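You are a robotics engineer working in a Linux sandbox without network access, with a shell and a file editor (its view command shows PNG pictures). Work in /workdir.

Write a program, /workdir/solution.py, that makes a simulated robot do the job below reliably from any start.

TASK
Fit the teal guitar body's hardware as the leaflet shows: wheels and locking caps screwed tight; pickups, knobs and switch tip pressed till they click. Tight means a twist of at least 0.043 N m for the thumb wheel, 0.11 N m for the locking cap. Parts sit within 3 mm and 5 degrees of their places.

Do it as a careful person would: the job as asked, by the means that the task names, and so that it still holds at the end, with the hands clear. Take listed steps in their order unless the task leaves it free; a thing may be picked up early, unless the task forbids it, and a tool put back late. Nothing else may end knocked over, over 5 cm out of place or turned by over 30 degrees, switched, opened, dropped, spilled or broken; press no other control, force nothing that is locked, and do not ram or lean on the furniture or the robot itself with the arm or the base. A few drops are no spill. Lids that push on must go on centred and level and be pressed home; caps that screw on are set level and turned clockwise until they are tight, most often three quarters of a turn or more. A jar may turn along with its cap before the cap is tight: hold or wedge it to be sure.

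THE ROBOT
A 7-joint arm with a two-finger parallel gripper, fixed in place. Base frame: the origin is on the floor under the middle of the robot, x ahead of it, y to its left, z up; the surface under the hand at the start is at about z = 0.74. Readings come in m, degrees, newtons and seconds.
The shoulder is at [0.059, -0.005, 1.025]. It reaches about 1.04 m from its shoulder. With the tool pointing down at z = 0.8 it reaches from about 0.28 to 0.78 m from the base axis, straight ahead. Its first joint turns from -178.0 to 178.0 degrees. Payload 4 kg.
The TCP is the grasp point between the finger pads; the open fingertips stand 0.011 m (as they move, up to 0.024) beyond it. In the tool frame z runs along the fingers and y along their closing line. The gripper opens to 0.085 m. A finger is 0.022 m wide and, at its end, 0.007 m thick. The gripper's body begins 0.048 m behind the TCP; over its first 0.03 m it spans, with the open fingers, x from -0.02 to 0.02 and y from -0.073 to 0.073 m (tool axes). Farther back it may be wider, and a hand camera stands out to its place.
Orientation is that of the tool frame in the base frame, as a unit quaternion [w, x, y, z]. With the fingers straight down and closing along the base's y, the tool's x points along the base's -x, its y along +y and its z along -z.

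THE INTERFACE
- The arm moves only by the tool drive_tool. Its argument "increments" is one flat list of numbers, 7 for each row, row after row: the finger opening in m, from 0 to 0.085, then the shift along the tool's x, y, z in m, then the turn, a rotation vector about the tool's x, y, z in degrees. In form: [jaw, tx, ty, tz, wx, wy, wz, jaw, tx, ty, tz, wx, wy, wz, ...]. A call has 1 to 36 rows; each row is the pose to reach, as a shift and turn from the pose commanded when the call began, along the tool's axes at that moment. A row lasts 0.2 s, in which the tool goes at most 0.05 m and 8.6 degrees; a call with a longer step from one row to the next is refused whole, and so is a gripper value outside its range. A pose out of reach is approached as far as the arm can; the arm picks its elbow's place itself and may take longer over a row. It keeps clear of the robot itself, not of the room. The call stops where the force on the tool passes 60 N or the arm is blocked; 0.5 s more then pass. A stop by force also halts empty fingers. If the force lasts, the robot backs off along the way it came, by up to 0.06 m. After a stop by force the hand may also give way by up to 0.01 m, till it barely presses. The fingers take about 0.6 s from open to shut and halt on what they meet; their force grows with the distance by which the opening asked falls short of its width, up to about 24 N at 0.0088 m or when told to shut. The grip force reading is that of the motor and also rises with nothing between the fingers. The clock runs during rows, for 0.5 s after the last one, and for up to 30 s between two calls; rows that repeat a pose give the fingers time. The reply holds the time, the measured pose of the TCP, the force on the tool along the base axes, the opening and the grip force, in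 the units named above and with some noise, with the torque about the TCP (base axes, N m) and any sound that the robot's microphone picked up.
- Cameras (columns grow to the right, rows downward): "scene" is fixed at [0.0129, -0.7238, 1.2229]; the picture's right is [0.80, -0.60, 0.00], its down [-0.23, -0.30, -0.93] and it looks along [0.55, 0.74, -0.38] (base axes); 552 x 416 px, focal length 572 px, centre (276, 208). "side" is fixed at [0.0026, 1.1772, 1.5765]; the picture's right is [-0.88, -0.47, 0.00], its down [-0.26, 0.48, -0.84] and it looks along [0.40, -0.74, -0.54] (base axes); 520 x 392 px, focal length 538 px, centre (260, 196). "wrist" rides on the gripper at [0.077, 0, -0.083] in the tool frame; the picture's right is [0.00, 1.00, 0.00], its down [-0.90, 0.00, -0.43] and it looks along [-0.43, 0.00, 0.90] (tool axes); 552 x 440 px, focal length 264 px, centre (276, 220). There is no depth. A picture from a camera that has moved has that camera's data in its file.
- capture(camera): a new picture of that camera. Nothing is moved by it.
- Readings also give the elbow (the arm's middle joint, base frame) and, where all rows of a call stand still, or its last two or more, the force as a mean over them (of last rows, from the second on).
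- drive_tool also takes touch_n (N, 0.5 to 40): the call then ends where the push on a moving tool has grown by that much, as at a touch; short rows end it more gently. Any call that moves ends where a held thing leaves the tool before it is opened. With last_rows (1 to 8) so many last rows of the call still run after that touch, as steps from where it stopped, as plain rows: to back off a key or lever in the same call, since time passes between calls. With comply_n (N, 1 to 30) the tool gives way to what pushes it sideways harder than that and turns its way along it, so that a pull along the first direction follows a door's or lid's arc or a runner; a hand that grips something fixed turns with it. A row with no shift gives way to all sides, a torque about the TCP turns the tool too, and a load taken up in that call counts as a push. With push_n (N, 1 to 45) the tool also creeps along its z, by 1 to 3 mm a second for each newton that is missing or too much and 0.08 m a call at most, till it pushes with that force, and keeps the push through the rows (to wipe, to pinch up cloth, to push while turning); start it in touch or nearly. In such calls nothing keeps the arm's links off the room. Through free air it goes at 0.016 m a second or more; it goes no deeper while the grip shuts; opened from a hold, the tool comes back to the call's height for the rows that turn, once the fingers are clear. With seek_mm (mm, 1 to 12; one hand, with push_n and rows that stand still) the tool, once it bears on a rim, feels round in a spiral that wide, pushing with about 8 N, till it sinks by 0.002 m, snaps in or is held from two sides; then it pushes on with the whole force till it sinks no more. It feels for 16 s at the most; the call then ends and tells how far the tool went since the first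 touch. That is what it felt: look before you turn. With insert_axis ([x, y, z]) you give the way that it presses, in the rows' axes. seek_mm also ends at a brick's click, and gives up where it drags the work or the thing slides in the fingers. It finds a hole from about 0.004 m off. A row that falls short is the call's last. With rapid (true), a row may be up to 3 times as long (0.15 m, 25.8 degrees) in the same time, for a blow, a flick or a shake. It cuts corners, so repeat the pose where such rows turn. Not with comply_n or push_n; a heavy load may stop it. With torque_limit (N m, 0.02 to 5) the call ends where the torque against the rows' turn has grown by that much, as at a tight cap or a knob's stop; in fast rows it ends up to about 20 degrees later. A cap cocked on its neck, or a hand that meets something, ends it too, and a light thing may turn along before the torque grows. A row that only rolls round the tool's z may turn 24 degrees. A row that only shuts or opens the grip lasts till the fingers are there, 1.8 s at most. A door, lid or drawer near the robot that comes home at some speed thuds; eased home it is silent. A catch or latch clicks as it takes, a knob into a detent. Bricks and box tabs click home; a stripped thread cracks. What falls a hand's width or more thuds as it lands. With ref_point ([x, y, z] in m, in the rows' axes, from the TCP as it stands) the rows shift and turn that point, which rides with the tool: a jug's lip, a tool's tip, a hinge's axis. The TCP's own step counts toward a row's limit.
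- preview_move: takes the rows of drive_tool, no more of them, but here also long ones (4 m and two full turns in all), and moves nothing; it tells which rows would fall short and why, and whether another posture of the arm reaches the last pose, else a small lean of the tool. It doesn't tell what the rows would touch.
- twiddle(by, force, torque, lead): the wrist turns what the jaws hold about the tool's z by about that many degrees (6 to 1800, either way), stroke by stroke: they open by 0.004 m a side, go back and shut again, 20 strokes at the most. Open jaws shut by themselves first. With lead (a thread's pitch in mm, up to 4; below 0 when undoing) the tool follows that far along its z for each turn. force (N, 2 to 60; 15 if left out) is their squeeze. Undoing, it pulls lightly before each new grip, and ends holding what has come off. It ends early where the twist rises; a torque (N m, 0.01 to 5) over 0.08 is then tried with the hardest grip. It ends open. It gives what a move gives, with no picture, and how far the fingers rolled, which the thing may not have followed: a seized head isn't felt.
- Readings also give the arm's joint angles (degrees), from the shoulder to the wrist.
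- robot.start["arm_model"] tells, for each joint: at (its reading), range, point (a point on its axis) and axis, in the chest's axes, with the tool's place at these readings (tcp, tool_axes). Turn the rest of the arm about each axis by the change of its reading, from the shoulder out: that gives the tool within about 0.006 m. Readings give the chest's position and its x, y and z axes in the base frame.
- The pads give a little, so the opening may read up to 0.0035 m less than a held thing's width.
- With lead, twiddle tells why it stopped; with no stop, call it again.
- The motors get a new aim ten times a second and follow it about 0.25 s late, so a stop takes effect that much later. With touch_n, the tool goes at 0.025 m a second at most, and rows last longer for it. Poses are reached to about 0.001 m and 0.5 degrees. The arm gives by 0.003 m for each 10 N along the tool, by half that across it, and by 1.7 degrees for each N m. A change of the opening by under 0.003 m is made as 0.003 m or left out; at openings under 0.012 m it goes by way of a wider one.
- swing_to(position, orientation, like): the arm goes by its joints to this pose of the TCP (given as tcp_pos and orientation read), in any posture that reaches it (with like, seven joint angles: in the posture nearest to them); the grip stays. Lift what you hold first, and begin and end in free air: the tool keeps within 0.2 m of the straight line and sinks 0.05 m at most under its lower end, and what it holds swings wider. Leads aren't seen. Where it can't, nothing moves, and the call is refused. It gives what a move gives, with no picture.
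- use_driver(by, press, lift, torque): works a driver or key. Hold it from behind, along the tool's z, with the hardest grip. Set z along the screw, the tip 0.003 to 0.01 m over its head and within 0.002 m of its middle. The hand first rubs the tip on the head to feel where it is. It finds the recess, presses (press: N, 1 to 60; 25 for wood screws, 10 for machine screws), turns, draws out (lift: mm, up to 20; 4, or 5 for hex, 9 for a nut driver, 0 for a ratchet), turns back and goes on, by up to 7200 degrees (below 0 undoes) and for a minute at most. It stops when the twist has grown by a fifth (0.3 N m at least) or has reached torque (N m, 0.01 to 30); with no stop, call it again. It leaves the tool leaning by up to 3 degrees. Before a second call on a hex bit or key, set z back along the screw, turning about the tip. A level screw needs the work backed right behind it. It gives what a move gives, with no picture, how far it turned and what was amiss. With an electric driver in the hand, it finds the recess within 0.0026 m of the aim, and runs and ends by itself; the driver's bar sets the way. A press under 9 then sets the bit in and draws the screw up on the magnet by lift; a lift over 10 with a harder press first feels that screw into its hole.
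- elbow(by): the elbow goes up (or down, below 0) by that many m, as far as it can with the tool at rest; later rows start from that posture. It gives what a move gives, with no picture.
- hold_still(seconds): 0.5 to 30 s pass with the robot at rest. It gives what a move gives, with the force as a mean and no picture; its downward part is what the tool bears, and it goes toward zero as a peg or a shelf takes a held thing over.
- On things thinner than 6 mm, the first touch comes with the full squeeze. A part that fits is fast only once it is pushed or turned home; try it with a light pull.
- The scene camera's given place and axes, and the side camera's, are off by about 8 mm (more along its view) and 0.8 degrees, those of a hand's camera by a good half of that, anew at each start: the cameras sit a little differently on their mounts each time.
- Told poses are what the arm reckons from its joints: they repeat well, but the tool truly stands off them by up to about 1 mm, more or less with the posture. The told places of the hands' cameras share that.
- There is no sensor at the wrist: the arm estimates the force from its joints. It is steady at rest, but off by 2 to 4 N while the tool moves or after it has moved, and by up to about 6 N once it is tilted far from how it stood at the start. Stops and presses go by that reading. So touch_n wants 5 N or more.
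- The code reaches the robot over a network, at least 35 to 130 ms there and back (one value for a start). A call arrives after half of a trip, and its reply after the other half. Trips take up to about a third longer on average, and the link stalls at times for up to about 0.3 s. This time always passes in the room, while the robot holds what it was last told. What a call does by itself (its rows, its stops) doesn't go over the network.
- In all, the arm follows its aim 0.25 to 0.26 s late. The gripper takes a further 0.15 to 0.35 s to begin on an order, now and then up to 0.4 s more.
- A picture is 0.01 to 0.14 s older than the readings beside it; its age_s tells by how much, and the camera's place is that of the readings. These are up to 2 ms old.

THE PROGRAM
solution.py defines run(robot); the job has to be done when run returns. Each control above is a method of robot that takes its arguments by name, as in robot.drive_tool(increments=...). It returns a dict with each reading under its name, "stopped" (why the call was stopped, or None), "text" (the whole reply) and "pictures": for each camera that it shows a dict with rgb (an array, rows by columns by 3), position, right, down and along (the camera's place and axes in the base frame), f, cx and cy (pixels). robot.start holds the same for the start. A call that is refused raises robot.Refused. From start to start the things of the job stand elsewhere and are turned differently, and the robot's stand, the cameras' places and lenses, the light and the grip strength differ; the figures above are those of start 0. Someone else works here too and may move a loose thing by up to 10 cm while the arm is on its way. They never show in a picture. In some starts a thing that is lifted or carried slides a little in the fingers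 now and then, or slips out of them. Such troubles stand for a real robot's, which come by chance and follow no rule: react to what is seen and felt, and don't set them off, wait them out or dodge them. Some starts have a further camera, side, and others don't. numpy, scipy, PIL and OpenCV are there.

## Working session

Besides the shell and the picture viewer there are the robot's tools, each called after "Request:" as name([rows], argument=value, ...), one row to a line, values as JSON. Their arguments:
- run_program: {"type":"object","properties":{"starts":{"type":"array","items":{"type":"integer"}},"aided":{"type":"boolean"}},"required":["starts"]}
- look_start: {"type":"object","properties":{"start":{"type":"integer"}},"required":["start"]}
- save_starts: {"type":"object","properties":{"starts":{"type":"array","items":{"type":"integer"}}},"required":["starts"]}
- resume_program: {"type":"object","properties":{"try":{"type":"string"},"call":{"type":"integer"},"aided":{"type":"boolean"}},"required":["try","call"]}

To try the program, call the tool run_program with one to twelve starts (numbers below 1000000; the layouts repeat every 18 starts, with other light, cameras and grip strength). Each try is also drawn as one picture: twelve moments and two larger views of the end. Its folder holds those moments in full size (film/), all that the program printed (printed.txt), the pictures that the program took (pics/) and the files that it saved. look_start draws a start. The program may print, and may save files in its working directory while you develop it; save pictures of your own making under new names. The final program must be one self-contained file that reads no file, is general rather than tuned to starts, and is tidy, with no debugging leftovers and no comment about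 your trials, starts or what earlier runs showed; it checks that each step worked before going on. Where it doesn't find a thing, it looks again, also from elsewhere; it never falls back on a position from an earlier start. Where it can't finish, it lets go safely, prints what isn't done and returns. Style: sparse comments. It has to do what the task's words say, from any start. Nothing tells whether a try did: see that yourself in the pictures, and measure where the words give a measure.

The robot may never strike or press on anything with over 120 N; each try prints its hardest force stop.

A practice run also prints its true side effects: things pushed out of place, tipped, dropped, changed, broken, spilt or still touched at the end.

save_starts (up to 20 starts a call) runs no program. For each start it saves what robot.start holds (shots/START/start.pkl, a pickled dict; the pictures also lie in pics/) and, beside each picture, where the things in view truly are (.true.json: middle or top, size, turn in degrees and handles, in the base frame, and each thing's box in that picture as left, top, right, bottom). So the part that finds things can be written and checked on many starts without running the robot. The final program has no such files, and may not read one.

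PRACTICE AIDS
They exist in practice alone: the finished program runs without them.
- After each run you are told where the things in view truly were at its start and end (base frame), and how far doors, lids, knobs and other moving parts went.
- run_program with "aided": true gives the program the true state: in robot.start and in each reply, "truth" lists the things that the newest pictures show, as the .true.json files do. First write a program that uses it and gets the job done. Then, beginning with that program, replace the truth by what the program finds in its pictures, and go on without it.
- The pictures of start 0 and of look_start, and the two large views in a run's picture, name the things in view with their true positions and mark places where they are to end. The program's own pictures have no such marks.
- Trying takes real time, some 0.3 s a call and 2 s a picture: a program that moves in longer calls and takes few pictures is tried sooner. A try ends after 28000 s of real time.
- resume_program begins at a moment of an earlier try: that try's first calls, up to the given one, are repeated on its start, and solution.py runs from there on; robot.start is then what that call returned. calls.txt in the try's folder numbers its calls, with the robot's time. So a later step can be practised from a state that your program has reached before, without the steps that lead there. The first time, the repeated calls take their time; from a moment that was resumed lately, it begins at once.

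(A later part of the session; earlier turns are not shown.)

Request:
run_program(starts=[70006,70007,70008,70009,70010,70011,70012,70013,70014,70015,70016,70017])

```text
start 70006: the program ran to its end; ended at 1727 s after 888 calls; force stops 0; side effects: none; picture: runs/032_start70006/film.png
truly, at the start (base frame, m): guitar body middle [0.543, -0.02, 0.773], turned -90.0 degrees; saddle bridge middle [0.458, 0.252, 0.755], turned -177.0 degrees; stop tailpiece middle [0.473, -0.291, 0.755], turned -90.0 degrees; thumb wheel middle [0.712, 0.256, 0.744], turned -99.0 degrees; locking cap middle [0.583, -0.365, 0.756], turned -90.0 degrees; thumb wheel middle [0.567, 0.333, 0.753], turned -90.0 degrees; locking cap middle [0.728, -0.282, 0.747], turned -128.0 degrees; guitar pickup middle [0.75, -0.079, 0.755], turned -26.0 degrees; guitar pickup middle [0.377, 0.264, 0.76], turned -8.0 degrees; volume knob middle [0.452, -0.448, 0.747], turned 28.0 degrees; volume knob middle [0.365, -0.407, 0.747], turned -51.0 degrees; tone knob middle [0.427, 0.394, 0.747], turned 142.0 degrees; tone knob middle [0.512, 0.395, 0.747], turned -88.0 degrees; switch tip middle [0.533, -0.365, 0.757], turned -90.0 degrees; beige hardware board middle [0.53, 0.294, 0.744], turned -90.0 degrees
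truly, at the end (base frame, m): guitar body middle [0.543, -0.02, 0.773], turned -90.0 degrees; saddle bridge middle [0.545, 0.03, 0.799], turned 90.0 degrees; stop tailpiece middle [0.545, 0.079, 0.792], turned -90.0 degrees; thumb wheel middle [0.582, 0.03, 0.788], turned -110.0 degrees; locking cap middle [0.586, 0.078, 0.805], turned -67.0 degrees; thumb wheel middle [0.508, 0.03, 0.788], turned -118.0 degrees; locking cap middle [0.504, 0.078, 0.805], turned -105.0 degrees; guitar pickup middle [0.545, -0.11, 0.78], turned -90.0 degrees; guitar pickup middle [0.545, -0.018, 0.78], turned -90.0 degrees; volume knob middle [0.455, 0.02, 0.791], turned 86.0 degrees; volume knob middle [0.415, 0.052, 0.791], turned 17.0 degrees; tone knob middle [0.458, 0.082, 0.791], turned 96.0 degrees; tone knob middle [0.424, 0.116, 0.791], turned -121.0 degrees; switch tip middle [0.629, -0.172, 0.799], turned -74.0 degrees; brown hardware board middle [0.543, -0.325, 0.744], turned -90.0 degrees

start 70007: the program ran to its end; ended at 1562 s after 742 calls; force stops 0; side effects: none; picture: runs/032_start70007/film.png
truly, at the start (base frame, m): guitar body middle [0.462, 0.032, 0.773], turned -93.0 degrees; saddle bridge middle [0.508, 0.298, 0.755], turned -127.0 degrees; stop tailpiece middle [0.362, -0.252, 0.755], turned -172.0 degrees; thumb wheel middle [0.625, 0.279, 0.744], turned 26.0 degrees; locking cap middle [0.483, -0.315, 0.756], turned -90.0 degrees; thumb wheel middle [0.48, 0.373, 0.753], turned -90.0 degrees; locking cap middle [0.65, -0.232, 0.747], turned -122.0 degrees; guitar pickup middle [0.508, -0.241, 0.764], turned -90.0 degrees; guitar pickup middle [0.442, 0.497, 0.755], turned 178.0 degrees; volume knob middle [0.389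, -0.403, 0.747], turned -38.0 degrees; volume knob middle [0.626, -0.329, 0.747], turned 178.0 degrees; tone knob middle [0.406, 0.396, 0.756], turned -142.0 degrees; tone knob middle [0.326, 0.413, 0.752], turned 3.0 degrees; switch tip middle [0.491, -0.287, 0.755], turned -5.0 degrees; brown hardware board middle [0.443, -0.275, 0.744], turned -90.0 degrees; guitar leaflet middle [0.811, 0.008, 0.873], turned -89.0 degrees
truly, at the end (base frame, m): guitar body middle [0.462, 0.032, 0.773], turned -93.0 degrees; saddle bridge middle [0.467, 0.082, 0.799], turned -93.0 degrees; stop tailpiece middle [0.468, 0.13, 0.792], turned -93.0 degrees; thumb wheel middle [0.503, 0.08, 0.788], turned 10.0 degrees; locking cap middle [0.51, 0.128, 0.805], turned -12.0 degrees; thumb wheel middle [0.429, 0.084, 0.788], turned -113.0 degrees; locking cap middle [0.428, 0.132, 0.805], turned -94.0 degrees; guitar pickup middle [0.459, -0.058, 0.78], turned -93.0 degrees; guitar pickup middle [0.464, 0.034, 0.78], turned 87.0 degrees; volume knob middle [0.338, 0.111, 0.791], turned 32.0 degrees; volume knob middle [0.376, 0.077, 0.791], turned -109.0 degrees; tone knob middle [0.382, 0.138, 0.791], turned -167.0 degrees; tone knob middle [0.35, 0.174, 0.791], turned 6.0 degrees; switch tip middle [0.54, -0.124, 0.799], turned -149.0 degrees; brown hardware board middle [0.443, -0.275, 0.744], turned -90.0 degrees; guitar leaflet middle [0.811, 0.008, 0.873], turned -89.0 degrees

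start 70008: the program ran to its end; ended at 1659 s after 828 calls; force stops 0; side effects: none; picture: runs/032_start70008/film.png
truly, at the start (base frame, m): guitar body middle [0.472, -0.019, 0.773], turned -93.0 degrees; saddle bridge middle [0.568, 0.395, 0.746], turned -77.0 degrees; stop tailpiece middle [0.373, -0.291, 0.755], turned -90.0 degrees; thumb wheel middle [0.357, 0.28, 0.753], turned 54.0 degrees; locking cap middle [0.458, -0.333, 0.756], turned -178.0 degrees; thumb wheel middle [0.429, 0.278, 0.753], turned -101.0 degrees; locking cap middle [0.27, -0.282, 0.747], turned -18.0 degrees; guitar pickup middle [0.436, -0.443, 0.755], turned 101.0 degrees; guitar pickup middle [0.644, 0.299, 0.755], turned 32.0 degrees; volume knob middle [0.304, -0.443, 0.747], turned -49.0 degrees; volume knob middle [0.56, -0.328, 0.756], turned 106.0 degrees; tone knob middle [0.42, 0.363, 0.756], turned -30.0 degrees; tone knob middle [0.36, 0.372, 0.753], turned 88.0 degrees; switch tip middle [0.454, -0.277, 0.755], turned 83.0 degrees; guitar leaflet middle [0.82, -0.117, 0.873], turned -103.0 degrees; brown hardware board middle [0.443, -0.325, 0.744], turned -90.0 degrees
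truly, at the end (base frame, m): guitar body middle [0.472, -0.019, 0.773], turned -93.0 degrees; saddle bridge middle [0.477, 0.031, 0.799], turned -93.0 degrees; stop tailpiece middle [0.479, 0.079, 0.792], turned -93.0 degrees; thumb wheel middle [0.439, 0.033, 0.788], turned 6.0 degrees; locking cap middle [0.437, 0.081, 0.805], turned -146.0 degrees; thumb wheel middle [0.513, 0.029, 0.788], turned -134.0 degrees; locking cap middle [0.519, 0.077, 0.805], turned 22.0 degrees; guitar pickup middle [0.469, -0.109, 0.78], turned 87.0 degrees; guitar pickup middle [0.474, -0.017, 0.78], turned 87.0 degrees; volume knob middle [0.386, 0.025, 0.791], turned 9.0 degrees; volume knob middle [0.347, 0.059, 0.791], turned 152.0 degrees; tone knob middle [0.392, 0.087, 0.791], turned -60.0 degrees; tone knob middle [0.359, 0.123, 0.791], turned 12.0 degrees; switch tip middle [0.55, -0.175, 0.799], turned -134.0 degrees; brown hardware board middle [0.443, -0.325, 0.744], turned -90.0 degrees; guitar leaflet middle [0.82, -0.117, 0.873], turned -103.0 degrees

start 70009: the program ran to its end; ended at 1564 s after 755 calls; force stops 0; side effects: none; picture: runs/032_start70009/film.png
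truly, at the start (base frame, m): guitar body middle [0.511, 0.051, 0.773], turned -90.0 degrees; saddle bridge middle [0.685, 0.339, 0.746], turned 28.0 degrees; stop tailpiece middle [0.423, -0.241, 0.755], turned -90.0 degrees; thumb wheel middle [0.404, 0.333, 0.753], turned 64.0 degrees; locking cap middle [0.533, -0.315, 0.756], turned -90.0 degrees; thumb wheel middle [0.47, 0.365, 0.753], turned -119.0 degrees; locking cap middle [0.355, -0.399, 0.747], turned -132.0 degrees; guitar pickup middle [0.673, -0.321, 0.755], turned 177.0 degrees; guitar pickup middle [0.566, 0.483, 0.755], turned 128.0 degrees; volume knob middle [0.322, -0.244, 0.747], turned -93.0 degrees; volume knob middle [0.319, 0.064, 0.747], turned 43.0 degrees; tone knob middle [0.406, 0.445, 0.747], turned 62.0 degrees; tone knob middle [0.406, 0.391, 0.756], turned 11.0 degrees; switch tip middle [0.484, -0.285, 0.755], turned -5.0 degrees; beige hardware board middle [0.493, 0.345, 0.744], turned -90.0 degrees
truly, at the end (base frame, m): guitar body middle [0.511, 0.05, 0.773], turned -89.0 degrees; saddle bridge middle [0.513, 0.1, 0.799], turned -89.0 degrees; stop tailpiece middle [0.513, 0.148, 0.792], turned -90.0 degrees; thumb wheel middle [0.55, 0.101, 0.788], turned 33.0 degrees; locking cap middle [0.553, 0.149, 0.805], turned -66.0 degrees; thumb wheel middle [0.476, 0.1, 0.788], turned -144.0 degrees; locking cap middle [0.471, 0.148, 0.805], turned -83.0 degrees; guitar pickup middle [0.514, -0.04, 0.78], turned -89.0 degrees; guitar pickup middle [0.513, 0.052, 0.78], turned 91.0 degrees; volume knob middle [0.423, 0.089, 0.791], turned -46.0 degrees; volume knob middle [0.382, 0.121, 0.791], turned 41.0 degrees; tone knob middle [0.391, 0.185, 0.791], turned 30.0 degrees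; tone knob middle [0.425, 0.151, 0.791], turned -9.0 degrees; switch tip middle [0.598, -0.101, 0.799], turned -129.0 degrees; brown hardware board middle [0.493, -0.275, 0.744], turned -90.0 degrees

start 70010: the program ran to its end; ended at 1886 s after 974 calls; force stops 0; side effects: none; picture: runs/032_start70010/film.png
truly, at the start (base frame, m): guitar body middle [0.551, 0.029, 0.773], turned -92.0 degrees; saddle bridge middle [0.541, 0.494, 0.746], turned 25.0 degrees; stop tailpiece middle [0.446, -0.278, 0.755], turned 136.0 degrees; thumb wheel middle [0.383, 0.359, 0.744], turned -73.0 degrees; locking cap middle [0.535, -0.238, 0.756], turned 79.0 degrees; thumb wheel middle [0.568, 0.361, 0.753], turned -148.0 degrees; locking cap middle [0.36, -0.363, 0.747], turned 125.0 degrees; guitar pickup middle [0.75, -0.25, 0.755], turned 86.0 degrees; guitar pickup middle [0.735, 0.456, 0.755], turned 143.0 degrees; volume knob middle [0.637, -0.242, 0.756], turned 17.0 degrees; volume knob middle [0.546, -0.408, 0.747], turned 41.0 degrees; tone knob middle [0.452, 0.464, 0.747], turned 145.0 degrees; tone knob middle [0.466, 0.411, 0.756], turned -179.0 degrees; switch tip middle [0.519, -0.302, 0.755], turned 34.0 degrees; brown hardware board middle [0.543, -0.275, 0.744], turned -90.0 degrees; green mini plug middle [0.644, -0.382, 0.754], turned -90.0 degrees
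truly, at the end (base frame, m): guitar body middle [0.551, 0.03, 0.773], turned -92.0 degrees; saddle bridge middle [0.555, 0.08, 0.799], turned -92.0 degrees; stop tailpiece middle [0.557, 0.128, 0.792], turned 87.0 degrees; thumb wheel middle [0.592, 0.078, 0.788], turned -112.0 degrees; locking cap middle [0.598, 0.126, 0.805], turned 111.0 degrees; thumb wheel middle [0.518, 0.081, 0.788], turned -170.0 degrees; locking cap middle [0.516, 0.129, 0.805], turned 180.0 degrees; guitar pickup middle [0.549, -0.06, 0.78], turned 88.0 degrees; guitar pickup middle [0.553, 0.031, 0.78], turned 88.0 degrees; volume knob middle [0.465, 0.073, 0.791], turned 58.0 degrees; volume knob middle [0.426, 0.107, 0.791], turned 99.0 degrees; tone knob middle [0.438, 0.171, 0.791], turned 122.0 degrees; tone knob middle [0.47, 0.135, 0.791], turned 161.0 degrees; switch tip middle [0.63, -0.126, 0.799], turned -116.0 degrees; brown hardware board middle [0.543, -0.275, 0.744], turned -90.0 degrees; green mini plug middle [0.644, -0.382, 0.754], turned -90.0 degrees

start 70011: the program ran to its end; ended at 1729 s after 849 calls; force stops 0; side effects: none; picture: runs/032_start70011/film.png
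truly, at the start (base frame, m): guitar body middle [0.585, -0.175, 0.773], turned -87.0 degrees; saddle bridge middle [0.581, 0.278, 0.746], turned 113.0 degrees; stop tailpiece middle [0.449, -0.474, 0.755], turned 34.0 degrees; thumb wheel middle [0.716, 0.179, 0.744], turned -117.0 degrees; locking cap middle [0.592, -0.493, 0.756], turned 13.0 degrees; thumb wheel middle [0.553, 0.171, 0.753], turned 76.0 degrees; locking cap middle [0.37, -0.483, 0.747], turned -91.0 degrees; guitar pickup middle [0.506, -0.605, 0.755], turned 73.0 degrees; guitar pickup middle [0.469, 0.081, 0.764], turned 84.0 degrees; volume knob middle [0.385, -0.583, 0.747], turned -45.0 degrees; volume knob middle [0.667, -0.527, 0.756], turned 108.0 degrees; tone knob middle [0.5, 0.253, 0.747], turned -14.0 degrees; tone knob middle [0.433, 0.185, 0.756], turned -90.0 degrees; switch tip middle [0.547, -0.489, 0.755], turned 134.0 degrees; beige hardware board middle [0.543, 0.145, 0.744], turned -90.0 degrees
truly, at the end (base frame, m): guitar body middle [0.584, -0.175, 0.773], turned -87.0 degrees; saddle bridge middle [0.585, -0.125, 0.799], turned 93.0 degrees; stop tailpiece middle [0.582, -0.077, 0.792], turned 92.0 degrees; thumb wheel middle [0.621, -0.123, 0.788], turned -135.0 degrees; locking cap middle [0.541, -0.079, 0.805], turned 50.0 degrees; thumb wheel middle [0.547, -0.127, 0.788], turned 48.0 degrees; locking cap middle [0.623, -0.075, 0.805], turned -63.0 degrees; guitar pickup middle [0.59, -0.265, 0.78], turned 92.0 degrees; guitar pickup middle [0.586, -0.173, 0.78], turned 93.0 degrees; volume knob middle [0.495, -0.139, 0.791], turned 1.0 degrees; volume knob middle [0.453, -0.109, 0.791], turned 136.0 degrees; tone knob middle [0.495, -0.077, 0.791], turned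 -54.0 degrees; tone knob middle [0.459, -0.045, 0.791], turned -122.0 degrees; switch tip middle [0.677, -0.323, 0.799], turned -131.0 degrees; brown hardware board middle [0.543, -0.475, 0.744], turned -90.0 degrees

start 70012: the program ran to its end; ended at 1726 s after 883 calls; force stops 0; side effects: none; picture: runs/032_start70012/film.png
truly, at the start (base frame, m): guitar body middle [0.593, -0.07, 0.773], turned -90.0 degrees; saddle bridge middle [0.492, 0.245, 0.755], turned 81.0 degrees; stop tailpiece middle [0.512, -0.359, 0.755], turned -67.0 degrees; thumb wheel middle [0.78, 0.07, 0.744], turned -116.0 degrees; locking cap middle [0.589, -0.331, 0.756], turned 150.0 degrees; thumb wheel middle [0.618, 0.263, 0.753], turned -141.0 degrees; locking cap middle [0.726, -0.384, 0.756], turned 88.0 degrees; guitar pickup middle [0.658, -0.341, 0.764], turned -90.0 degrees; guitar pickup middle [0.611, 0.417, 0.755], turned -126.0 degrees; volume knob middle [0.586, -0.459, 0.752], turned 175.0 degrees; volume knob middle [0.52, -0.526, 0.747], turned 112.0 degrees; tone knob middle [0.492, 0.367, 0.747], turned -175.0 degrees; tone knob middle [0.538, 0.337, 0.747], turned 163.0 degrees; switch tip middle [0.589, -0.384, 0.755], turned -154.0 degrees; brown hardware board middle [0.593, -0.375, 0.744], turned -90.0 degrees
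truly, at the end (base frame, m): guitar body middle [0.593, -0.07, 0.773], turned -90.0 degrees; saddle bridge middle [0.595, -0.021, 0.799], turned 90.0 degrees; stop tailpiece middle [0.595, 0.027, 0.792], turned -90.0 degrees; thumb wheel middle [0.558, -0.02, 0.788], turned -115.0 degrees; locking cap middle [0.636, 0.028, 0.805], turned 137.0 degrees; thumb wheel middle [0.632, -0.02, 0.788], turned -170.0 degrees; locking cap middle [0.554, 0.028, 0.805], turned 108.0 degrees; guitar pickup middle [0.595, -0.16, 0.78], turned -90.0 degrees; guitar pickup middle [0.595, -0.068, 0.78], turned -90.0 degrees; volume knob middle [0.465, 0.002, 0.791], turned -104.0 degrees; volume knob middle [0.505, -0.03, 0.791], turned 164.0 degrees; tone knob middle [0.474, 0.066, 0.791], turned 160.0 degrees; tone knob middle [0.508, 0.032, 0.791], turned 108.0 degrees; switch tip middle [0.679, -0.222, 0.799], turned -144.0 degrees; brown hardware board middle [0.593, -0.375, 0.744], turned -90.0 degrees

start 70013: the program ran to its end; ended at 1679 s after 821 calls; force stops 0; side effects: none; picture: runs/032_start70013/film.png
truly, at the start (base frame, m): guitar body middle [0.516, -0.009, 0.773], turned -85.0 degrees; saddle bridge middle [0.413, 0.29, 0.755], turned -94.0 degrees; stop tailpiece middle [0.423, -0.291, 0.755], turned -90.0 degrees; thumb wheel middle [0.694, 0.247, 0.744], turned -104.0 degrees; locking cap middle [0.533, -0.365, 0.756], turned -90.0 degrees; thumb wheel middle [0.517, 0.265, 0.753], turned 124.0 degrees; locking cap middle [0.568, -0.359, 0.756], turned 77.0 degrees; guitar pickup middle [0.378, -0.436, 0.755], turned 50.0 degrees; guitar pickup middle [0.593, 0.451, 0.755], turned 170.0 degrees; volume knob middle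 [0.694, -0.327, 0.747], turned -2.0 degrees; volume knob middle [0.635, -0.38, 0.753], turned 54.0 degrees; tone knob middle [0.375, 0.395, 0.747], turned 0.0 degrees; tone knob middle [0.461, 0.406, 0.747], turned 27.0 degrees; switch tip middle [0.483, -0.365, 0.757], turned -90.0 degrees; beige hardware board middle [0.493, 0.295, 0.744], turned -90.0 degrees
truly, at the end (base frame, m): guitar body middle [0.516, -0.01, 0.773], turned -85.0 degrees; saddle bridge middle [0.514, 0.04, 0.799], turned -85.0 degrees; stop tailpiece middle [0.51, 0.088, 0.792], turned -85.0 degrees; thumb wheel middle [0.55, 0.044, 0.788], turned -120.0 degrees; locking cap middle [0.55, 0.092, 0.805], turned -67.0 degrees; thumb wheel middle [0.477, 0.037, 0.788], turned 101.0 degrees; locking cap middle [0.468, 0.085, 0.805], turned 106.0 degrees; guitar pickup middle [0.526, -0.099, 0.78], turned 95.0 degrees; guitar pickup middle [0.518, -0.007, 0.78], turned 95.0 degrees; volume knob middle [0.425, 0.023, 0.791], turned 34.0 degrees; volume knob middle [0.382, 0.051, 0.791], turned 128.0 degrees; tone knob middle [0.385, 0.116, 0.791], turned -55.0 degrees; tone knob middle [0.422, 0.085, 0.791], turned -5.0 degrees; switch tip middle [0.615, -0.154, 0.799], turned -72.0 degrees; brown hardware board middle [0.493, -0.325, 0.744], turned -90.0 degrees; green mini plug middle [0.594, -0.432, 0.754], turned -90.0 degrees

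start 70014: the program ran to its end; ended at 1693 s after 840 calls; force stops 0; side effects: none; picture: runs/032_start70014/film.png
truly, at the start (base frame, m): guitar body middle [0.643, 0.03, 0.773], turned -90.0 degrees; saddle bridge middle [0.573, 0.274, 0.754], turned -72.0 degrees; stop tailpiece middle [0.573, -0.241, 0.755], turned -90.0 degrees; thumb wheel middle [0.572, 0.332, 0.753], turned 118.0 degrees; locking cap middle [0.683, -0.315, 0.756], turned -90.0 degrees; thumb wheel middle [0.654, 0.33, 0.753], turned 76.0 degrees; locking cap middle [0.651, -0.395, 0.747], turned 84.0 degrees; guitar pickup middle [0.719, -0.24, 0.764], turned 56.0 degrees; guitar pickup middle [0.718, 0.5, 0.755], turned 131.0 degrees; volume knob middle [0.513, -0.368, 0.747], turned -24.0 degrees; volume knob middle [0.595, -0.418, 0.747], turned 8.0 degrees; tone knob middle [0.616, 0.425, 0.752], turned -36.0 degrees; tone knob middle [0.564, 0.474, 0.747], turned -9.0 degrees; switch tip middle [0.648, -0.231, 0.755], turned -11.0 degrees; beige hardware board middle [0.642, 0.345, 0.744], turned -94.0 degrees
truly, at the end (base frame, m): guitar body middle [0.643, 0.03, 0.773], turned -90.0 degrees; saddle bridge middle [0.645, 0.08, 0.799], turned -90.0 degrees; stop tailpiece middle [0.645, 0.128, 0.792], turned -90.0 degrees; thumb wheel middle [0.608, 0.08, 0.788], turned 102.0 degrees; locking cap middle [0.686, 0.128, 0.805], turned -71.0 degrees; thumb wheel middle [0.682, 0.08, 0.788], turned 53.0 degrees; locking cap middle [0.604, 0.128, 0.805], turned 112.0 degrees; guitar pickup middle [0.645, -0.06, 0.78], turned 90.0 degrees; guitar pickup middle [0.645, 0.032, 0.78], turned 90.0 degrees; volume knob middle [0.515, 0.102, 0.791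], turned 71.0 degrees; volume knob middle [0.555, 0.07, 0.791], turned 48.0 degrees; tone knob middle [0.524, 0.166, 0.791], turned -55.0 degrees; tone knob middle [0.558, 0.132, 0.791], turned -41.0 degrees; switch tip middle [0.729, -0.122, 0.799], turned -134.0 degrees; brown hardware board middle [0.643, -0.275, 0.744], turned -90.0 degrees

start 70015: the program ran to its end; ended at 2189 s after 1126 calls; force stops 0; side effects: none; picture: runs/032_start70015/film.png
truly, at the start (base frame, m): guitar body middle [0.593, 0.03, 0.773], turned -90.0 degrees; saddle bridge middle [0.448, 0.43, 0.747], turned 85.0 degrees; stop tailpiece middle [0.523, -0.189, 0.749], turned -92.0 degrees; thumb wheel middle [0.596, 0.496, 0.744], turned 15.0 degrees; locking cap middle [0.642, -0.29, 0.756], turned -106.0 degrees; thumb wheel middle [0.629, 0.394, 0.753], turned 28.0 degrees; locking cap middle [0.468, -0.323, 0.756], turned 149.0 degrees; guitar pickup middle [0.795, -0.245, 0.755], turned 104.0 degrees; guitar pickup middle [0.528, 0.31, 0.764], turned 180.0 degrees; volume knob middle [0.585, -0.438, 0.747], turned -174.0 degrees; volume knob middle [0.49, -0.384, 0.747], turned 130.0 degrees; tone knob middle [0.56, 0.398, 0.756], turned -74.0 degrees; tone knob middle [0.495, 0.459, 0.747], turned 83.0 degrees; switch tip middle [0.625, -0.251, 0.755], turned -50.0 degrees; beige hardware board middle [0.593, 0.345, 0.744], turned -90.0 degrees
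truly, at the end (base frame, m): guitar body middle [0.593, 0.03, 0.773], turned -90.0 degrees; saddle bridge middle [0.596, 0.08, 0.799], turned -90.0 degrees; stop tailpiece middle [0.596, 0.128, 0.792], turned -90.0 degrees; thumb wheel middle [0.558, 0.08, 0.788], turned -33.0 degrees; locking cap middle [0.636, 0.128, 0.805], turned -81.0 degrees; thumb wheel middle [0.632, 0.08, 0.788], turned 7.0 degrees; locking cap middle [0.554, 0.128, 0.805], turned -173.0 degrees; guitar pickup middle [0.595, -0.06, 0.78], turned 90.0 degrees; guitar pickup middle [0.595, 0.032, 0.78], turned 90.0 degrees; volume knob middle [0.505, 0.07, 0.791], turned -128.0 degrees; volume knob middle [0.465, 0.102, 0.791], turned 180.0 degrees; tone knob middle [0.474, 0.166, 0.791], turned -93.0 degrees; tone knob middle [0.508, 0.132, 0.791], turned 46.0 degrees; switch tip middle [0.574, -0.179, 0.746], turned -37.0 degrees; brown hardware board middle [0.593, -0.275, 0.744], turned -90.0 degrees
Stopped: the switch tip cannot be gripped. Not fitted: switch tip.

start 70016: the program ran to its end; ended at 1912 s after 958 calls; force stops 0; side effects: none; picture: runs/032_start70016/film.png
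truly, at the start (base frame, m): guitar body middle [0.563, -0.016, 0.773], turned -93.0 degrees; saddle bridge middle [0.751, 0.273, 0.746], turned 82.0 degrees; stop tailpiece middle [0.473, -0.291, 0.755], turned -90.0 degrees; thumb wheel middle [0.715, 0.411, 0.744], turned 27.0 degrees; locking cap middle [0.587, -0.328, 0.756], turned -120.0 degrees; thumb wheel middle [0.521, 0.308, 0.753], turned 104.0 degrees; locking cap middle [0.375, -0.364, 0.747], turned -149.0 degrees; guitar pickup middle [0.519, -0.413, 0.762], turned 148.0 degrees; guitar pickup middle [0.597, 0.29, 0.764], turned 97.0 degrees; volume knob middle [0.419, -0.362, 0.756], turned 8.0 degrees; volume knob middle [0.432, -0.441, 0.747], turned -11.0 degrees; tone knob middle [0.505, 0.383, 0.753], turned -98.0 degrees; tone knob middle [0.446, 0.353, 0.756], turned 151.0 degrees; switch tip middle [0.544, -0.316, 0.755], turned -151.0 degrees; beige hardware board middle [0.54, 0.305, 0.744], turned -90.0 degrees
truly, at the end (base frame, m): guitar body middle [0.563, -0.016, 0.773], turned -93.0 degrees; saddle bridge middle [0.568, 0.033, 0.799], turned -93.0 degrees; stop tailpiece middle [0.571, 0.081, 0.792], turned -93.0 degrees; thumb wheel middle [0.605, 0.031, 0.788], turned -9.0 degrees; locking cap middle [0.53, 0.084, 0.805], turned -97.0 degrees; thumb wheel middle [0.531, 0.036, 0.788], turned 75.0 degrees; locking cap middle [0.612, 0.079, 0.805], turned -113.0 degrees; guitar pickup middle [0.56, -0.106, 0.78], turned -93.0 degrees; guitar pickup middle [0.565, -0.014, 0.78], turned 87.0 degrees; volume knob middle [0.478, 0.029, 0.791], turned 58.0 degrees; volume knob middle [0.44, 0.063, 0.791], turned 41.0 degrees; tone knob middle [0.452, 0.126, 0.791], turned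 -139.0 degrees; tone knob middle [0.484, 0.09, 0.791], turned 128.0 degrees; switch tip middle [0.641, -0.173, 0.799], turned -156.0 degrees; brown hardware board middle [0.543, -0.325, 0.744], turned -90.0 degrees

start 70017: the program ran to its end; ended at 1711 s after 830 calls; force stops 0; side effects: none; picture: runs/032_start70017/film.png
truly, at the start (base frame, m): guitar body middle [0.475, -0.029, 0.773], turned -89.0 degrees; saddle bridge middle [0.274, 0.274, 0.746], turned 33.0 degrees; stop tailpiece middle [0.373, -0.291, 0.755], turned -90.0 degrees; thumb wheel middle [0.386, 0.458, 0.744], turned -117.0 degrees; locking cap middle [0.483, -0.365, 0.756], turned -90.0 degrees; thumb wheel middle [0.404, 0.295, 0.753], turned -4.0 degrees; locking cap middle [0.397, -0.46, 0.747], turned 83.0 degrees; guitar pickup middle [0.613, -0.333, 0.755], turned 7.0 degrees; guitar pickup middle [0.627, 0.238, 0.755], turned 81.0 degrees; volume knob middle [0.308, -0.404, 0.752], turned -30.0 degrees; volume knob middle [0.278, -0.299, 0.747], turned 21.0 degrees; tone knob middle [0.333, 0.414, 0.747], turned -6.0 degrees; tone knob middle [0.356, 0.364, 0.756], turned 159.0 degrees; switch tip middle [0.404, -0.372, 0.755], turned 163.0 degrees; beige hardware board middle [0.445, 0.297, 0.744], turned -89.0 degrees; guitar leaflet middle [0.82, 0.021, 0.873], turned -90.0 degrees
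truly, at the end (base frame, m): guitar body middle [0.474, -0.031, 0.773], turned -89.0 degrees; saddle bridge middle [0.476, 0.019, 0.799], turned -89.0 degrees; stop tailpiece middle [0.475, 0.067, 0.792], turned -89.0 degrees; thumb wheel middle [0.512, 0.02, 0.788], turned -163.0 degrees; locking cap middle [0.515, 0.068, 0.805], turned -68.0 degrees; thumb wheel middle [0.438, 0.019, 0.788], turned -46.0 degrees; locking cap middle [0.433, 0.067, 0.805], turned 133.0 degrees; guitar pickup middle [0.478, -0.12, 0.78], turned 91.0 degrees; guitar pickup middle [0.476, -0.028, 0.78], turned 91.0 degrees; volume knob middle [0.345, 0.039, 0.791], turned 4.0 degrees; volume knob middle [0.386, 0.008, 0.791], turned 48.0 degrees; tone knob middle [0.387, 0.07, 0.791], turned -54.0 degrees; tone knob middle [0.352, 0.103, 0.791], turned 121.0 degrees; switch tip middle [0.564, -0.181, 0.799], turned 116.0 degrees; brown hardware board middle [0.443, -0.325, 0.744], turned -90.0 degrees; guitar leaflet middle [0.82, 0.021, 0.873], turned -90.0 degrees
```

View /workdir/runs/032_start70015/film.png

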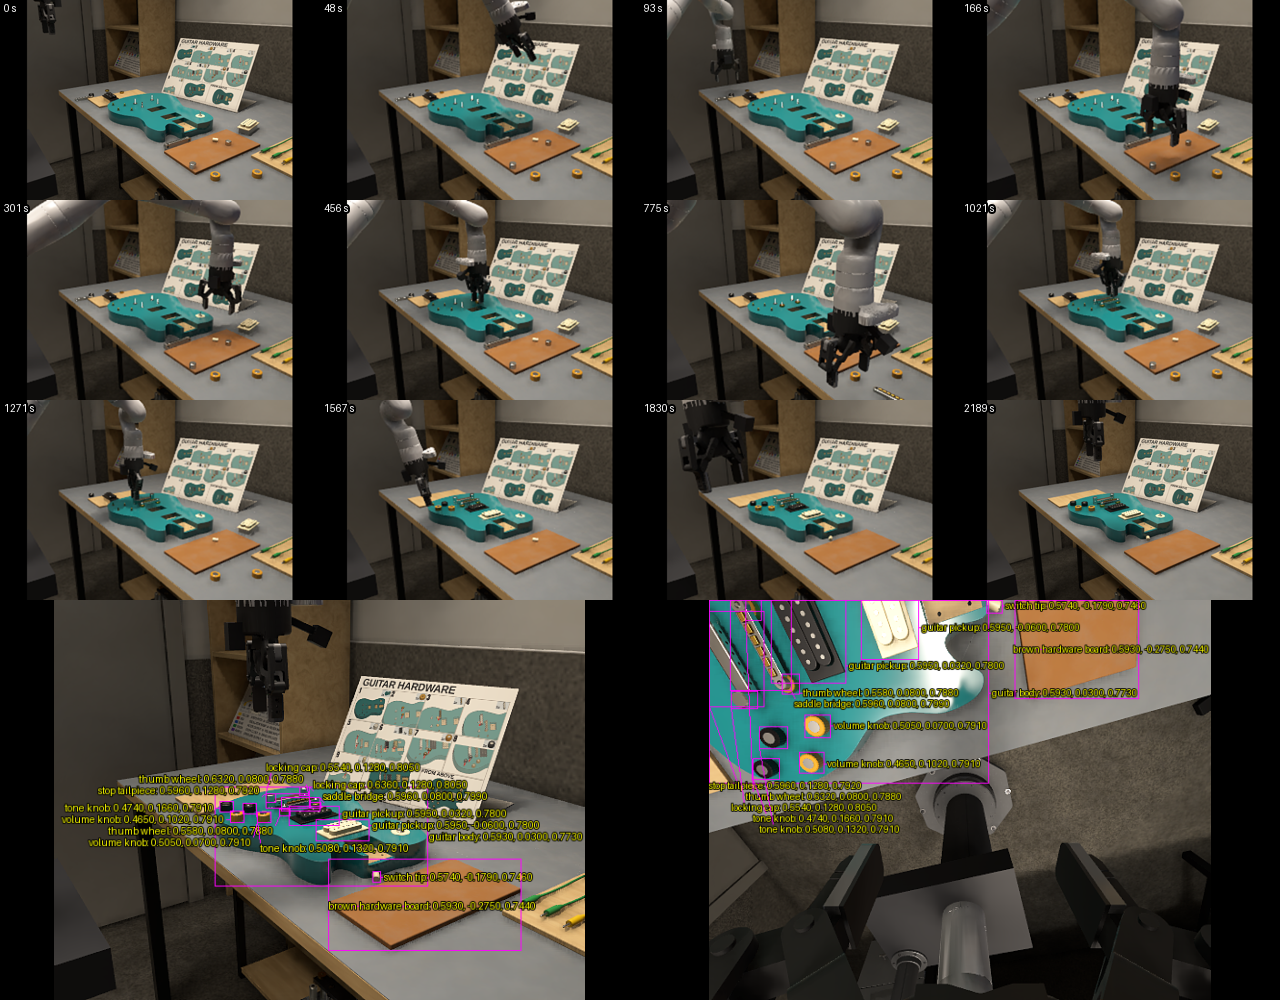

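```bash
cd /workdir && ls runs/032_start70015/pics | wc -l && grep -v "drive_tool$\|capture" runs/032_start70015/calls.txt | tail -20; tail -32 runs/032_start70015/calls.txt | tr '\n' ';'; cat t_res.py; cat cases.txt | head
```

```text
590
502 1074.0 s twiddle
504 1088.0 s twiddle
506 1100.0 s twiddle
523 1126.7 s swing_to
541 1173.4 s twiddle
543 1205.2 s twiddle
545 1237.4 s twiddle
547 1259.0 s twiddle
549 1271.2 s twiddle
551 1283.1 s twiddle
602 1355.2 s swing_to
614 1378.9 s swing_to
689 1488.4 s swing_to
721 1538.6 s swing_to
810 1667.5 s swing_to
895 1805.9 s swing_to
909 1827.2 s swing_to
994 1968.7 s swing_to
1008 1991.4 s swing_to
1126 2188.6 s swing_to
1095 2103.1 s drive_tool;1096 2103.2 s capture;1097 2106.2 s drive_tool;1098 2106.9 s drive_tool;1099 2107.0 s capture;1100 2120.4 s drive_tool;1101 2121.2 s drive_tool;1102 2121.3 s capture;1103 2123.5 s drive_tool;1104 2124.2 s drive_tool;1105 2124.3 s capture;1106 2127.7 s drive_tool;1107 2128.4 s drive_tool;1108 2128.5 s capture;1109 2130.3 s drive_tool;1110 2131.1 s drive_tool;1111 2131.1 s capture;1112 2143.4 s drive_tool;1113 2144.1 s drive_tool;1114 2144.2 s capture;1115 2146.8 s drive_tool;1116 2147.6 s drive_tool;1117 2147.6 s capture;1118 2149.4 s drive_tool;1119 2150.2 s drive_tool;1120 2150.2 s capture;1121 2153.2 s drive_tool;1122 2154.0 s drive_tool;1123 2154.1 s capture;1124 2182.7 s drive_tool;1125 2184.2 s drive_tool;1126 2188.6 s swing_to;# ---- practice harness: go on from a saved state
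import glob,os
CASES=eval(open('/workdir/cases.txt').read())
def _run(robot):
    def when(c): return float([l.split()[1] for l in open(f'/workdir/runs/{c[0]}/calls.txt') if l.split()[0]==str(c[1])][0])
    name,call,seats,last=min(CASES,key=lambda c:abs(when(c)-robot.start['time']))
    fs=sorted((int(os.path.basename(f)[5:-4]),f) for f in glob.glob(f'/workdir/runs/{name}/state*.pkl'))
    S=pickle.load(open([f for k,f in fs if k<=call][-1],'rb')); b=Fitter(robot); b.mount=S['mount']; b.body=Body(*S['body']); b.measured=True
    b.table=Table.__new__(Table); vars(b.table).update(S['table'])
    for k,p,R,s in S['parts']:
        if s is not None or k!=SEATS[seats[0]].kind: b.parts.append(Part(k,p,R)); b.parts[-1].seat=None if s is None else SEATS[s]
    b.last=np.array(last); b.arm.jaw=b.arm.width
    try:
        for s in seats: b.fit(SEATS[s])
    except Unfinished as e: print(e)
    b.rise()
[('020_start204',582,[2],(.4763,.0304,.789)),('020_start204',731,[3],(.4805,.1917,.747)),('020_start205',569,[3],(.5101,.1248,.787)),('020_start210',787,[4],(.6735,-.1955,.751))]
```

```bash
cd /workdir && ls && wc -l src/*.py solution.py && cat src/g_grasp.py
```

```text
ba.py
build.py
c50.pkl
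cases.txt
dev.py
dr.py
ds.py
ds1.log
e1.py
e2.py
e3.py
e4.py
e5.py
e6.py
ed.py
fits.pkl
fk.py
fl.sh
geo1.py
geo2.pkl
geo2.py
geo3.py
geo4.py
geo5.py
ho1.pkl
ho2.pkl
hyp18.pkl
hyp19.pkl
hyp20.pkl
hyp21.pkl
hyp22.pkl
hyp23.pkl
hyp28.pkl
hyp30.pkl
hyp31.pkl
hyp34.pkl
lg.sh
lib0.py
log.txt
miss.pkl
miss.py
mont.py
o1.txt
o2.txt
outline.npy
parts18.pkl
parts19.pkl
parts20.pkl
parts21.pkl
parts22.pkl
parts23.pkl
parts28.pkl
parts30.pkl
parts31.pkl
parts34.pkl
pics
pv.py
res0.pkl
res1.pkl
runs
seat.pkl
seg.sh
seq.pkl
shots
showp.py
sm.py
sol_018_dev.py
solution.py
src
src_018
src_020
src_028
src_031
src_bak1
src_bak2
start0
t1.py
t10.py
t11.py
t12.py
t13.py
t14.py
t15.py
t16.py
t17.py
t18.py
t19.py
t2.py
t20.py
t21.py
t22.py
t23.py
t3.py
t30.py
t31.py
t32.py
t33.py
t34.py
t35.py
t36.py
t37.py
t38.py
t39.py
t4.py
t40.py
t41.py
t42.py
t43.py
t44.py
t45.py
t46.py
t47.py
t48.py
t49.py
t5.py
t50.py
t51.py
t52.py
t53.py
t54.py
t55.py
t56.py
t57.py
t58.py
t6.py
t7.py
t8.py
t9.py
t_collect.py
t_collect2.py
t_dev.py
t_drop.py
t_exp.py
t_flip.py
t_mech.py
t_res.py
t_tq.py
tab.py
tw.sh
v
   185 src/a_core.py
   247 src/b_body.py
   175 src/c_table.py
    67 src/d_hand.py
   168 src/e_parts.py
   189 src/f_match.py
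   188 src/g_grasp.py
   181 src/h_work.py
   359 src/i_fit.py
  1775 solution.py
  3534 total
# ---------------------------------------------------------------- grasps

def stance(shape, S):
    """How to hold the tool to set down a part that sits in it as S, and how far from upright that leaves it."""
    axis = S[:, 2]
    if shape.round and abs(axis[1]) > 0.5:
        return tool_axes(0), 110
    if shape.round or axis[2] < -0.5:
        pitch = heading([-axis[2], axis[0]])
        spare = 0.45 * heading([shape.height, shape.width]) if shape.round else 3
        for rest in (0, 90, 180):
            wanted = pitch - rest * np.sign(pitch)
            tilt = np.clip(wanted, -36, 50)
            if abs(wanted - tilt) <= spare or rest == 180:
                return tool_axes(0, tilt), rest + 2 * abs(wanted - tilt)
    tilt, overturned = wrap(heading(S[::2, 1]), 180), axis[2] > 0.5
    if overturned and tilt > 40:
        # A bar on its back is turned end over end.
        return tool_axes(0, -55), 20 + 4 * abs(50 - tilt)
    if abs(tilt) > 12 or overturned:
        return tool_axes(0, tilt), 180 if overturned else 100
    # A bar on its side is rolled on its edge until it leans towards its underside.
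    return max((turn([1, 0, 0], roll) @ tool_axes(0, tilt) for roll in (-47, 47)), key=lambda R: (R @ axis)[2]), 20


def sides(part):
    """Closing lines in the part's frame, each with the part's width and the lines that the pads may bear on."""
    shape, (X, Y, _) = part.shape, np.eye(3)
    line, span = shape.grip[:, None] * UP, np.linspace(-0.4, 0.4, 12)[:, None] * shape.width
    if shape.round:
        level = heading(part.R[2]) + 90
        ways = [(bearing(level + a), shape.width, [line]) for a in range(0, 180, 15)]
        ways.append((UP, shape.height, [span * bearing(level + 90)]))
    else:
        thickness, places = shape.flats
        ways = [(X, shape.width, [line + y * Y for y in (0, 0.02, -0.02)]),
                (UP, thickness, [span * X + y * Y + (thickness - shape.height) / 2 * UP for y in places])]
    if shape is PICKUP and part.tilt < 45:
        ways.append((Y, 0.068, [line]))
    if shape is PICKUP and part.tilt > 135:
        ways = [(X, 0.037, [line - 0.02 * UP])]
    return [(sign * across, width, lines) for across, width, lines in ways for sign in (1, -1)]


def attitudes(part):
    """Tool attitudes for gripping: as the part would sit in the jaws, as approached, and the misfit's cost."""
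    for across, width, lines in sides(part):
        closing = part.R @ across
        incline = np.degrees(np.arcsin(np.clip(closing[2], -1, 1)))
        if abs(incline) > 50:
            continue
        down = unit(closing[2] * closing - UP)
        square = np.column_stack([np.cross(closing, down), closing, down])
        eased = np.clip(incline, -25, 25)
        misfits = [(0, 0)] + [(eased, 0)] * int(abs(eased) > 4)
        if not part.shape.round and width < 0.05:
            misfits += [(eased, skew) for skew in (-50, -25, 25, 50)]
        for tilt in (0, 10, 20, 28, 36, 43, 50, -10, -20, -28, -36):
            aligned = square @ turn([0, 1, 0], tilt)
            for roll, skew in misfits:
                R = turn(UP, skew) @ turn(square[:, 0], roll) @ aligned
                if angle_between(R[:, 2], -UP) < 52:
                    opening = (width + 0.022 * np.sin(np.radians(abs(skew)))) / np.cos(np.radians(skew))
                    opening += part.shape.height * np.sin(np.radians(abs(roll)))
                    yield aligned, R, width, opening, lines, abs(tilt) / 40 + abs(roll) / 20 + abs(skew) / 8


class Grasp:
    """A tool pose and opening; offset and axes tell how the part then sits in the tool frame."""

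    def __init__(self, p, R, jaw, width, offset, axes, straight):
        self.p, self.R, self.jaw, self.width = p, R, jaw, width
        self.offset, self.axes, self.straight = offset, axes, straight


def plan_grasp(part, heights, tried=()):
    """The best grasp: from straight above if the part stands upright, else one that can stand it up."""
    shape, options = part.shape, []
    spots = MM * np.array([(x, 0, -back) for x in (0, 4, -4, 8, -8, 12, -12)
                           for back in (-3, -2, -1, 1, 3, 5, 7, 9, 11, 13)])
    for aligned, R, width, opening, lines, cost in attitudes(part):
        joints = posture(part.p - 0.02 * R[:, 2], R)
        if joints is None:
            continue
        S, tip = aligned.T @ part.R, tip_length(width)
        cost += abs(joints[6]) / 200 + 3 * sum(np.trace(R.T @ T) > 2.8 for T in tried)
        if part.upright and S[2, 2] < -0.999 and R[2, 2] < -0.999 and opening == width == shape.width:
            for higher in (0, 1, 2):
                offset = (tip + shape.grip[0] + higher * MM) * UP
                options.append((cost + 1.5 * higher, part.p - R @ offset, R, opening, width, offset, S, True))
        T, left = stance(shape, S)
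        cost += 4 + left / 12 + 6 * (left > 60 and left > part.tilt - 30)
        corners = np.array([(-0.011, 0, tip), (0.011, 0, tip)])
        for line in lines:
            contact = spots[:, None] + (line - line.mean(0)) @ S.T
            inset = np.minimum(0.011 - np.abs(contact[..., 0]), -contact[..., 2])
            held = np.clip(inset / 0.002, 0, 1).mean(1) * norm(line[-1] - line[0])
            offsets = spots + tip * UP - S @ line.mean(0)
            below = shape.grip[0] - ((corners - offsets[:, None]) @ S[:, 2]).min(1)
            below *= left < 60 and S[2, 2] < -0.3
            flaws = np.maximum(0.007 - held, 0) / 0.002 + np.maximum(below - 0.002, 0) / 0.003
            flaws += np.abs(spots[:, 0]) / 0.012 + abs(line[0, 1]) / 0.02 * (not shape.round)
            if abs(T[2, 1]) > 0.3:
                # The edge that it is rolled on has to reach the table before the lower finger does.
                finger = (corners @ T[2]).min() - (width / 2 + 0.008) * abs(T[2, 1])
                flaws += np.maximum(offsets @ T[2] + (shape.hull @ (T @ S)[2]).min() - finger, 0) / 0.0003
            good = (held > 0.002) & (below < (0.008 if part.tilt > 60 else 0.001))
            p = part.p + part.R @ line.mean(0) - (spots + tip * UP) @ R.T
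            options += [(cost + flaws[k], p[k], R, opening, width, offsets[k], S, False) for k in np.flatnonzero(good)]
    rooms = [(0, 0.014, 0.0045), (0.7, 0.012, 0.003), (2, 0.008, 0.0015), (4, 0.006, 0)]
    maps, hands = [cv2.dilate(heights, disc(room[2])) for room in rooms], {}
    for _, k, n in sorted((option[0] + room[0], k, n) for k, option in enumerate(options)
                          for n, room in enumerate(rooms)):
        _, p, R, opening, width, offset, S, straight = options[k]
        jaw = round(min(opening + rooms[n][1], 0.085), 3)
        if (jaw, width) not in hands:
            hands[jaw, width] = [np.concatenate(pair) for pair in zip(hand_points(jaw), hand_points(width))]
        if clearance(maps[n], p, R, hands[jaw, width]) > 0.0003 and posture(p, R) and posture(p + 0.04 * UP, R):
            return Grasp(p, R, jaw, width, offset, S, straight)
    return None


def can_stand_up(spot, top, heights):
    """Whether the hand can come in aslant, from its top, for a round part that lies at a spot."""
    hand, p = hand_points(0.035), spot + 0.03 * UP + 0.015 * top
    return all(any(posture(p, R) and clearance(heights, p, R, hand) > 0
                   for R in (tool_axes(heading(-top) + swerve, 43), tool_axes(heading(top) + swerve, -36)))
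               for swerve in (0, -20, 20))


def plan_rest(shape, grasp, heights, busy, near):
    """A tool pose that sets the held part down on a free, level place from which it is easily taken again."""
    ledge = cv2.morphologyEx(heights, cv2.MORPH_GRADIENT, np.ones((3, 3))) > MM
    room = cv2.distanceTransform((~(busy | ledge)).astype(np.uint8), cv2.DIST_L2, 3) * CELL
    spots = np.dstack([GRID, heights])[::6, ::6].reshape(-1, 3)
    radius = norm((spots - SHOULDER)[:, :2], axis=1)
    spots = spots[(radius > 0.36) & (radius < 0.66) & (read_map(room, spots) > 0.012)]
    cost = 4 * norm((spots - near)[:, :2], axis=1) + 60 * np.maximum(spots[:, 2] - TABLE - BOARD, 0)
    T, options = stance(shape, grasp.axes)[0], []
    S = T @ grasp.axes
    corners, lying = shape.hull @ S.T, shape.round and abs(S[2, 2]) < 0.7
    for yaw in range(-180, 180, 20):
        outline = np.vstack([corners, corners / 2])[:, :2] @ turn(UP, yaw)[:2, :2].T
        gap = read_map(room, spots[:, None, :2] + outline).min(1)
        swerve = np.abs(wrap(yaw - np.degrees(np.arctan2(spots[:, 1], spots[:, 0])))) / 200
        options += [(c, yaw, k) for k, c in enumerate(cost + swerve - np.minimum(gap, 0.035) / 0.012)
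                    if gap[k] > 0.006]
    wide, hand, upright = cv2.dilate(heights, disc(0.006)), hand_points(grasp.width + 0.014), hand_points(0.05)
    for _, yaw, k in sorted(options):
        R = turn(UP, yaw) @ T
        p = spots[k] - corners[:, 2].min() * UP - R @ grasp.offset
        if (posture(p, R) and posture(p + 0.06 * UP, R)
                and clearance(wide, p, R, hand) > min(clearance(0 * wide[:2, :2], p - spots[k], R, hand), 0) - MM
                and clearance(wide, spots[k] + 0.05 * UP, tool_axes(azimuth(p)), upright) > 0
                and (not lying or can_stand_up(spots[k], bearing(yaw + heading(S[:, 2])), wide))):
            return p, R
    return None


def plan_drag(part, heights, border):
    """A tool pose with the shut fingertips on a hemmed-in part, and a shift that slides it to where there is room."""
    P = part.shape.P @ part.R.T + part.p
    bottom, top = P[:, 2].min(), P[norm((P - part.p)[:, :2], axis=1) < 0.016, 2].max()
    walls = cv2.erode(np.where(border, 1, heights), disc(0.0015))
    crowd = cv2.GaussianBlur(np.clip(walls - bottom - 0.002, 0, 0.025), (0, 0), 0.012 / CELL)

    def snags(shift):
        return np.sum(read_map(walls, P + shift) > P[:, 2] + 0.002)

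    options, shifts = [], []
    for way in lifted(circle(1, 72)):
        for length in np.arange(0.003, 0.13, 0.003):
            shift = length * way
            if snags(shift) > snags(0 * shift) or read_map(heights, part.p + shift + 0.015 * way) < bottom - 0.005:
                break
            options.append((read_map(crowd, P + shift).mean() + 0.015 * length, len(options), shift))
    for _, _, shift in sorted(options):
        if len(shifts) < 10 and all(norm(shift - other) > 0.014 for other in (0, *shifts)):
            shifts.append(shift)
    hand, heights = hand_points(0), cv2.dilate(heights, disc(0.0015))
    for shift in sorted(shifts, key=lambda s: plan_grasp(Part(part.kind, part.p + s, part.R), heights) is None):
        for tilt, yaw in product((0, 20, 35), sorted(range(-105, 106, 15), key=abs)):
            R = tool_axes(azimuth(part.p) + yaw, tilt)
            p = np.r_[part.p[:2], top] - R @ (-0.011 * np.sign(tilt), 0, tip_length(0))
            if (posture(p + 0.04 * UP, R) and posture(p + shift, R)
                    and all(clearance(heights, p + t * shift, R, hand) > 0 for t in np.linspace(0, 1, 12))):
                return p, R, shift
    return None
```

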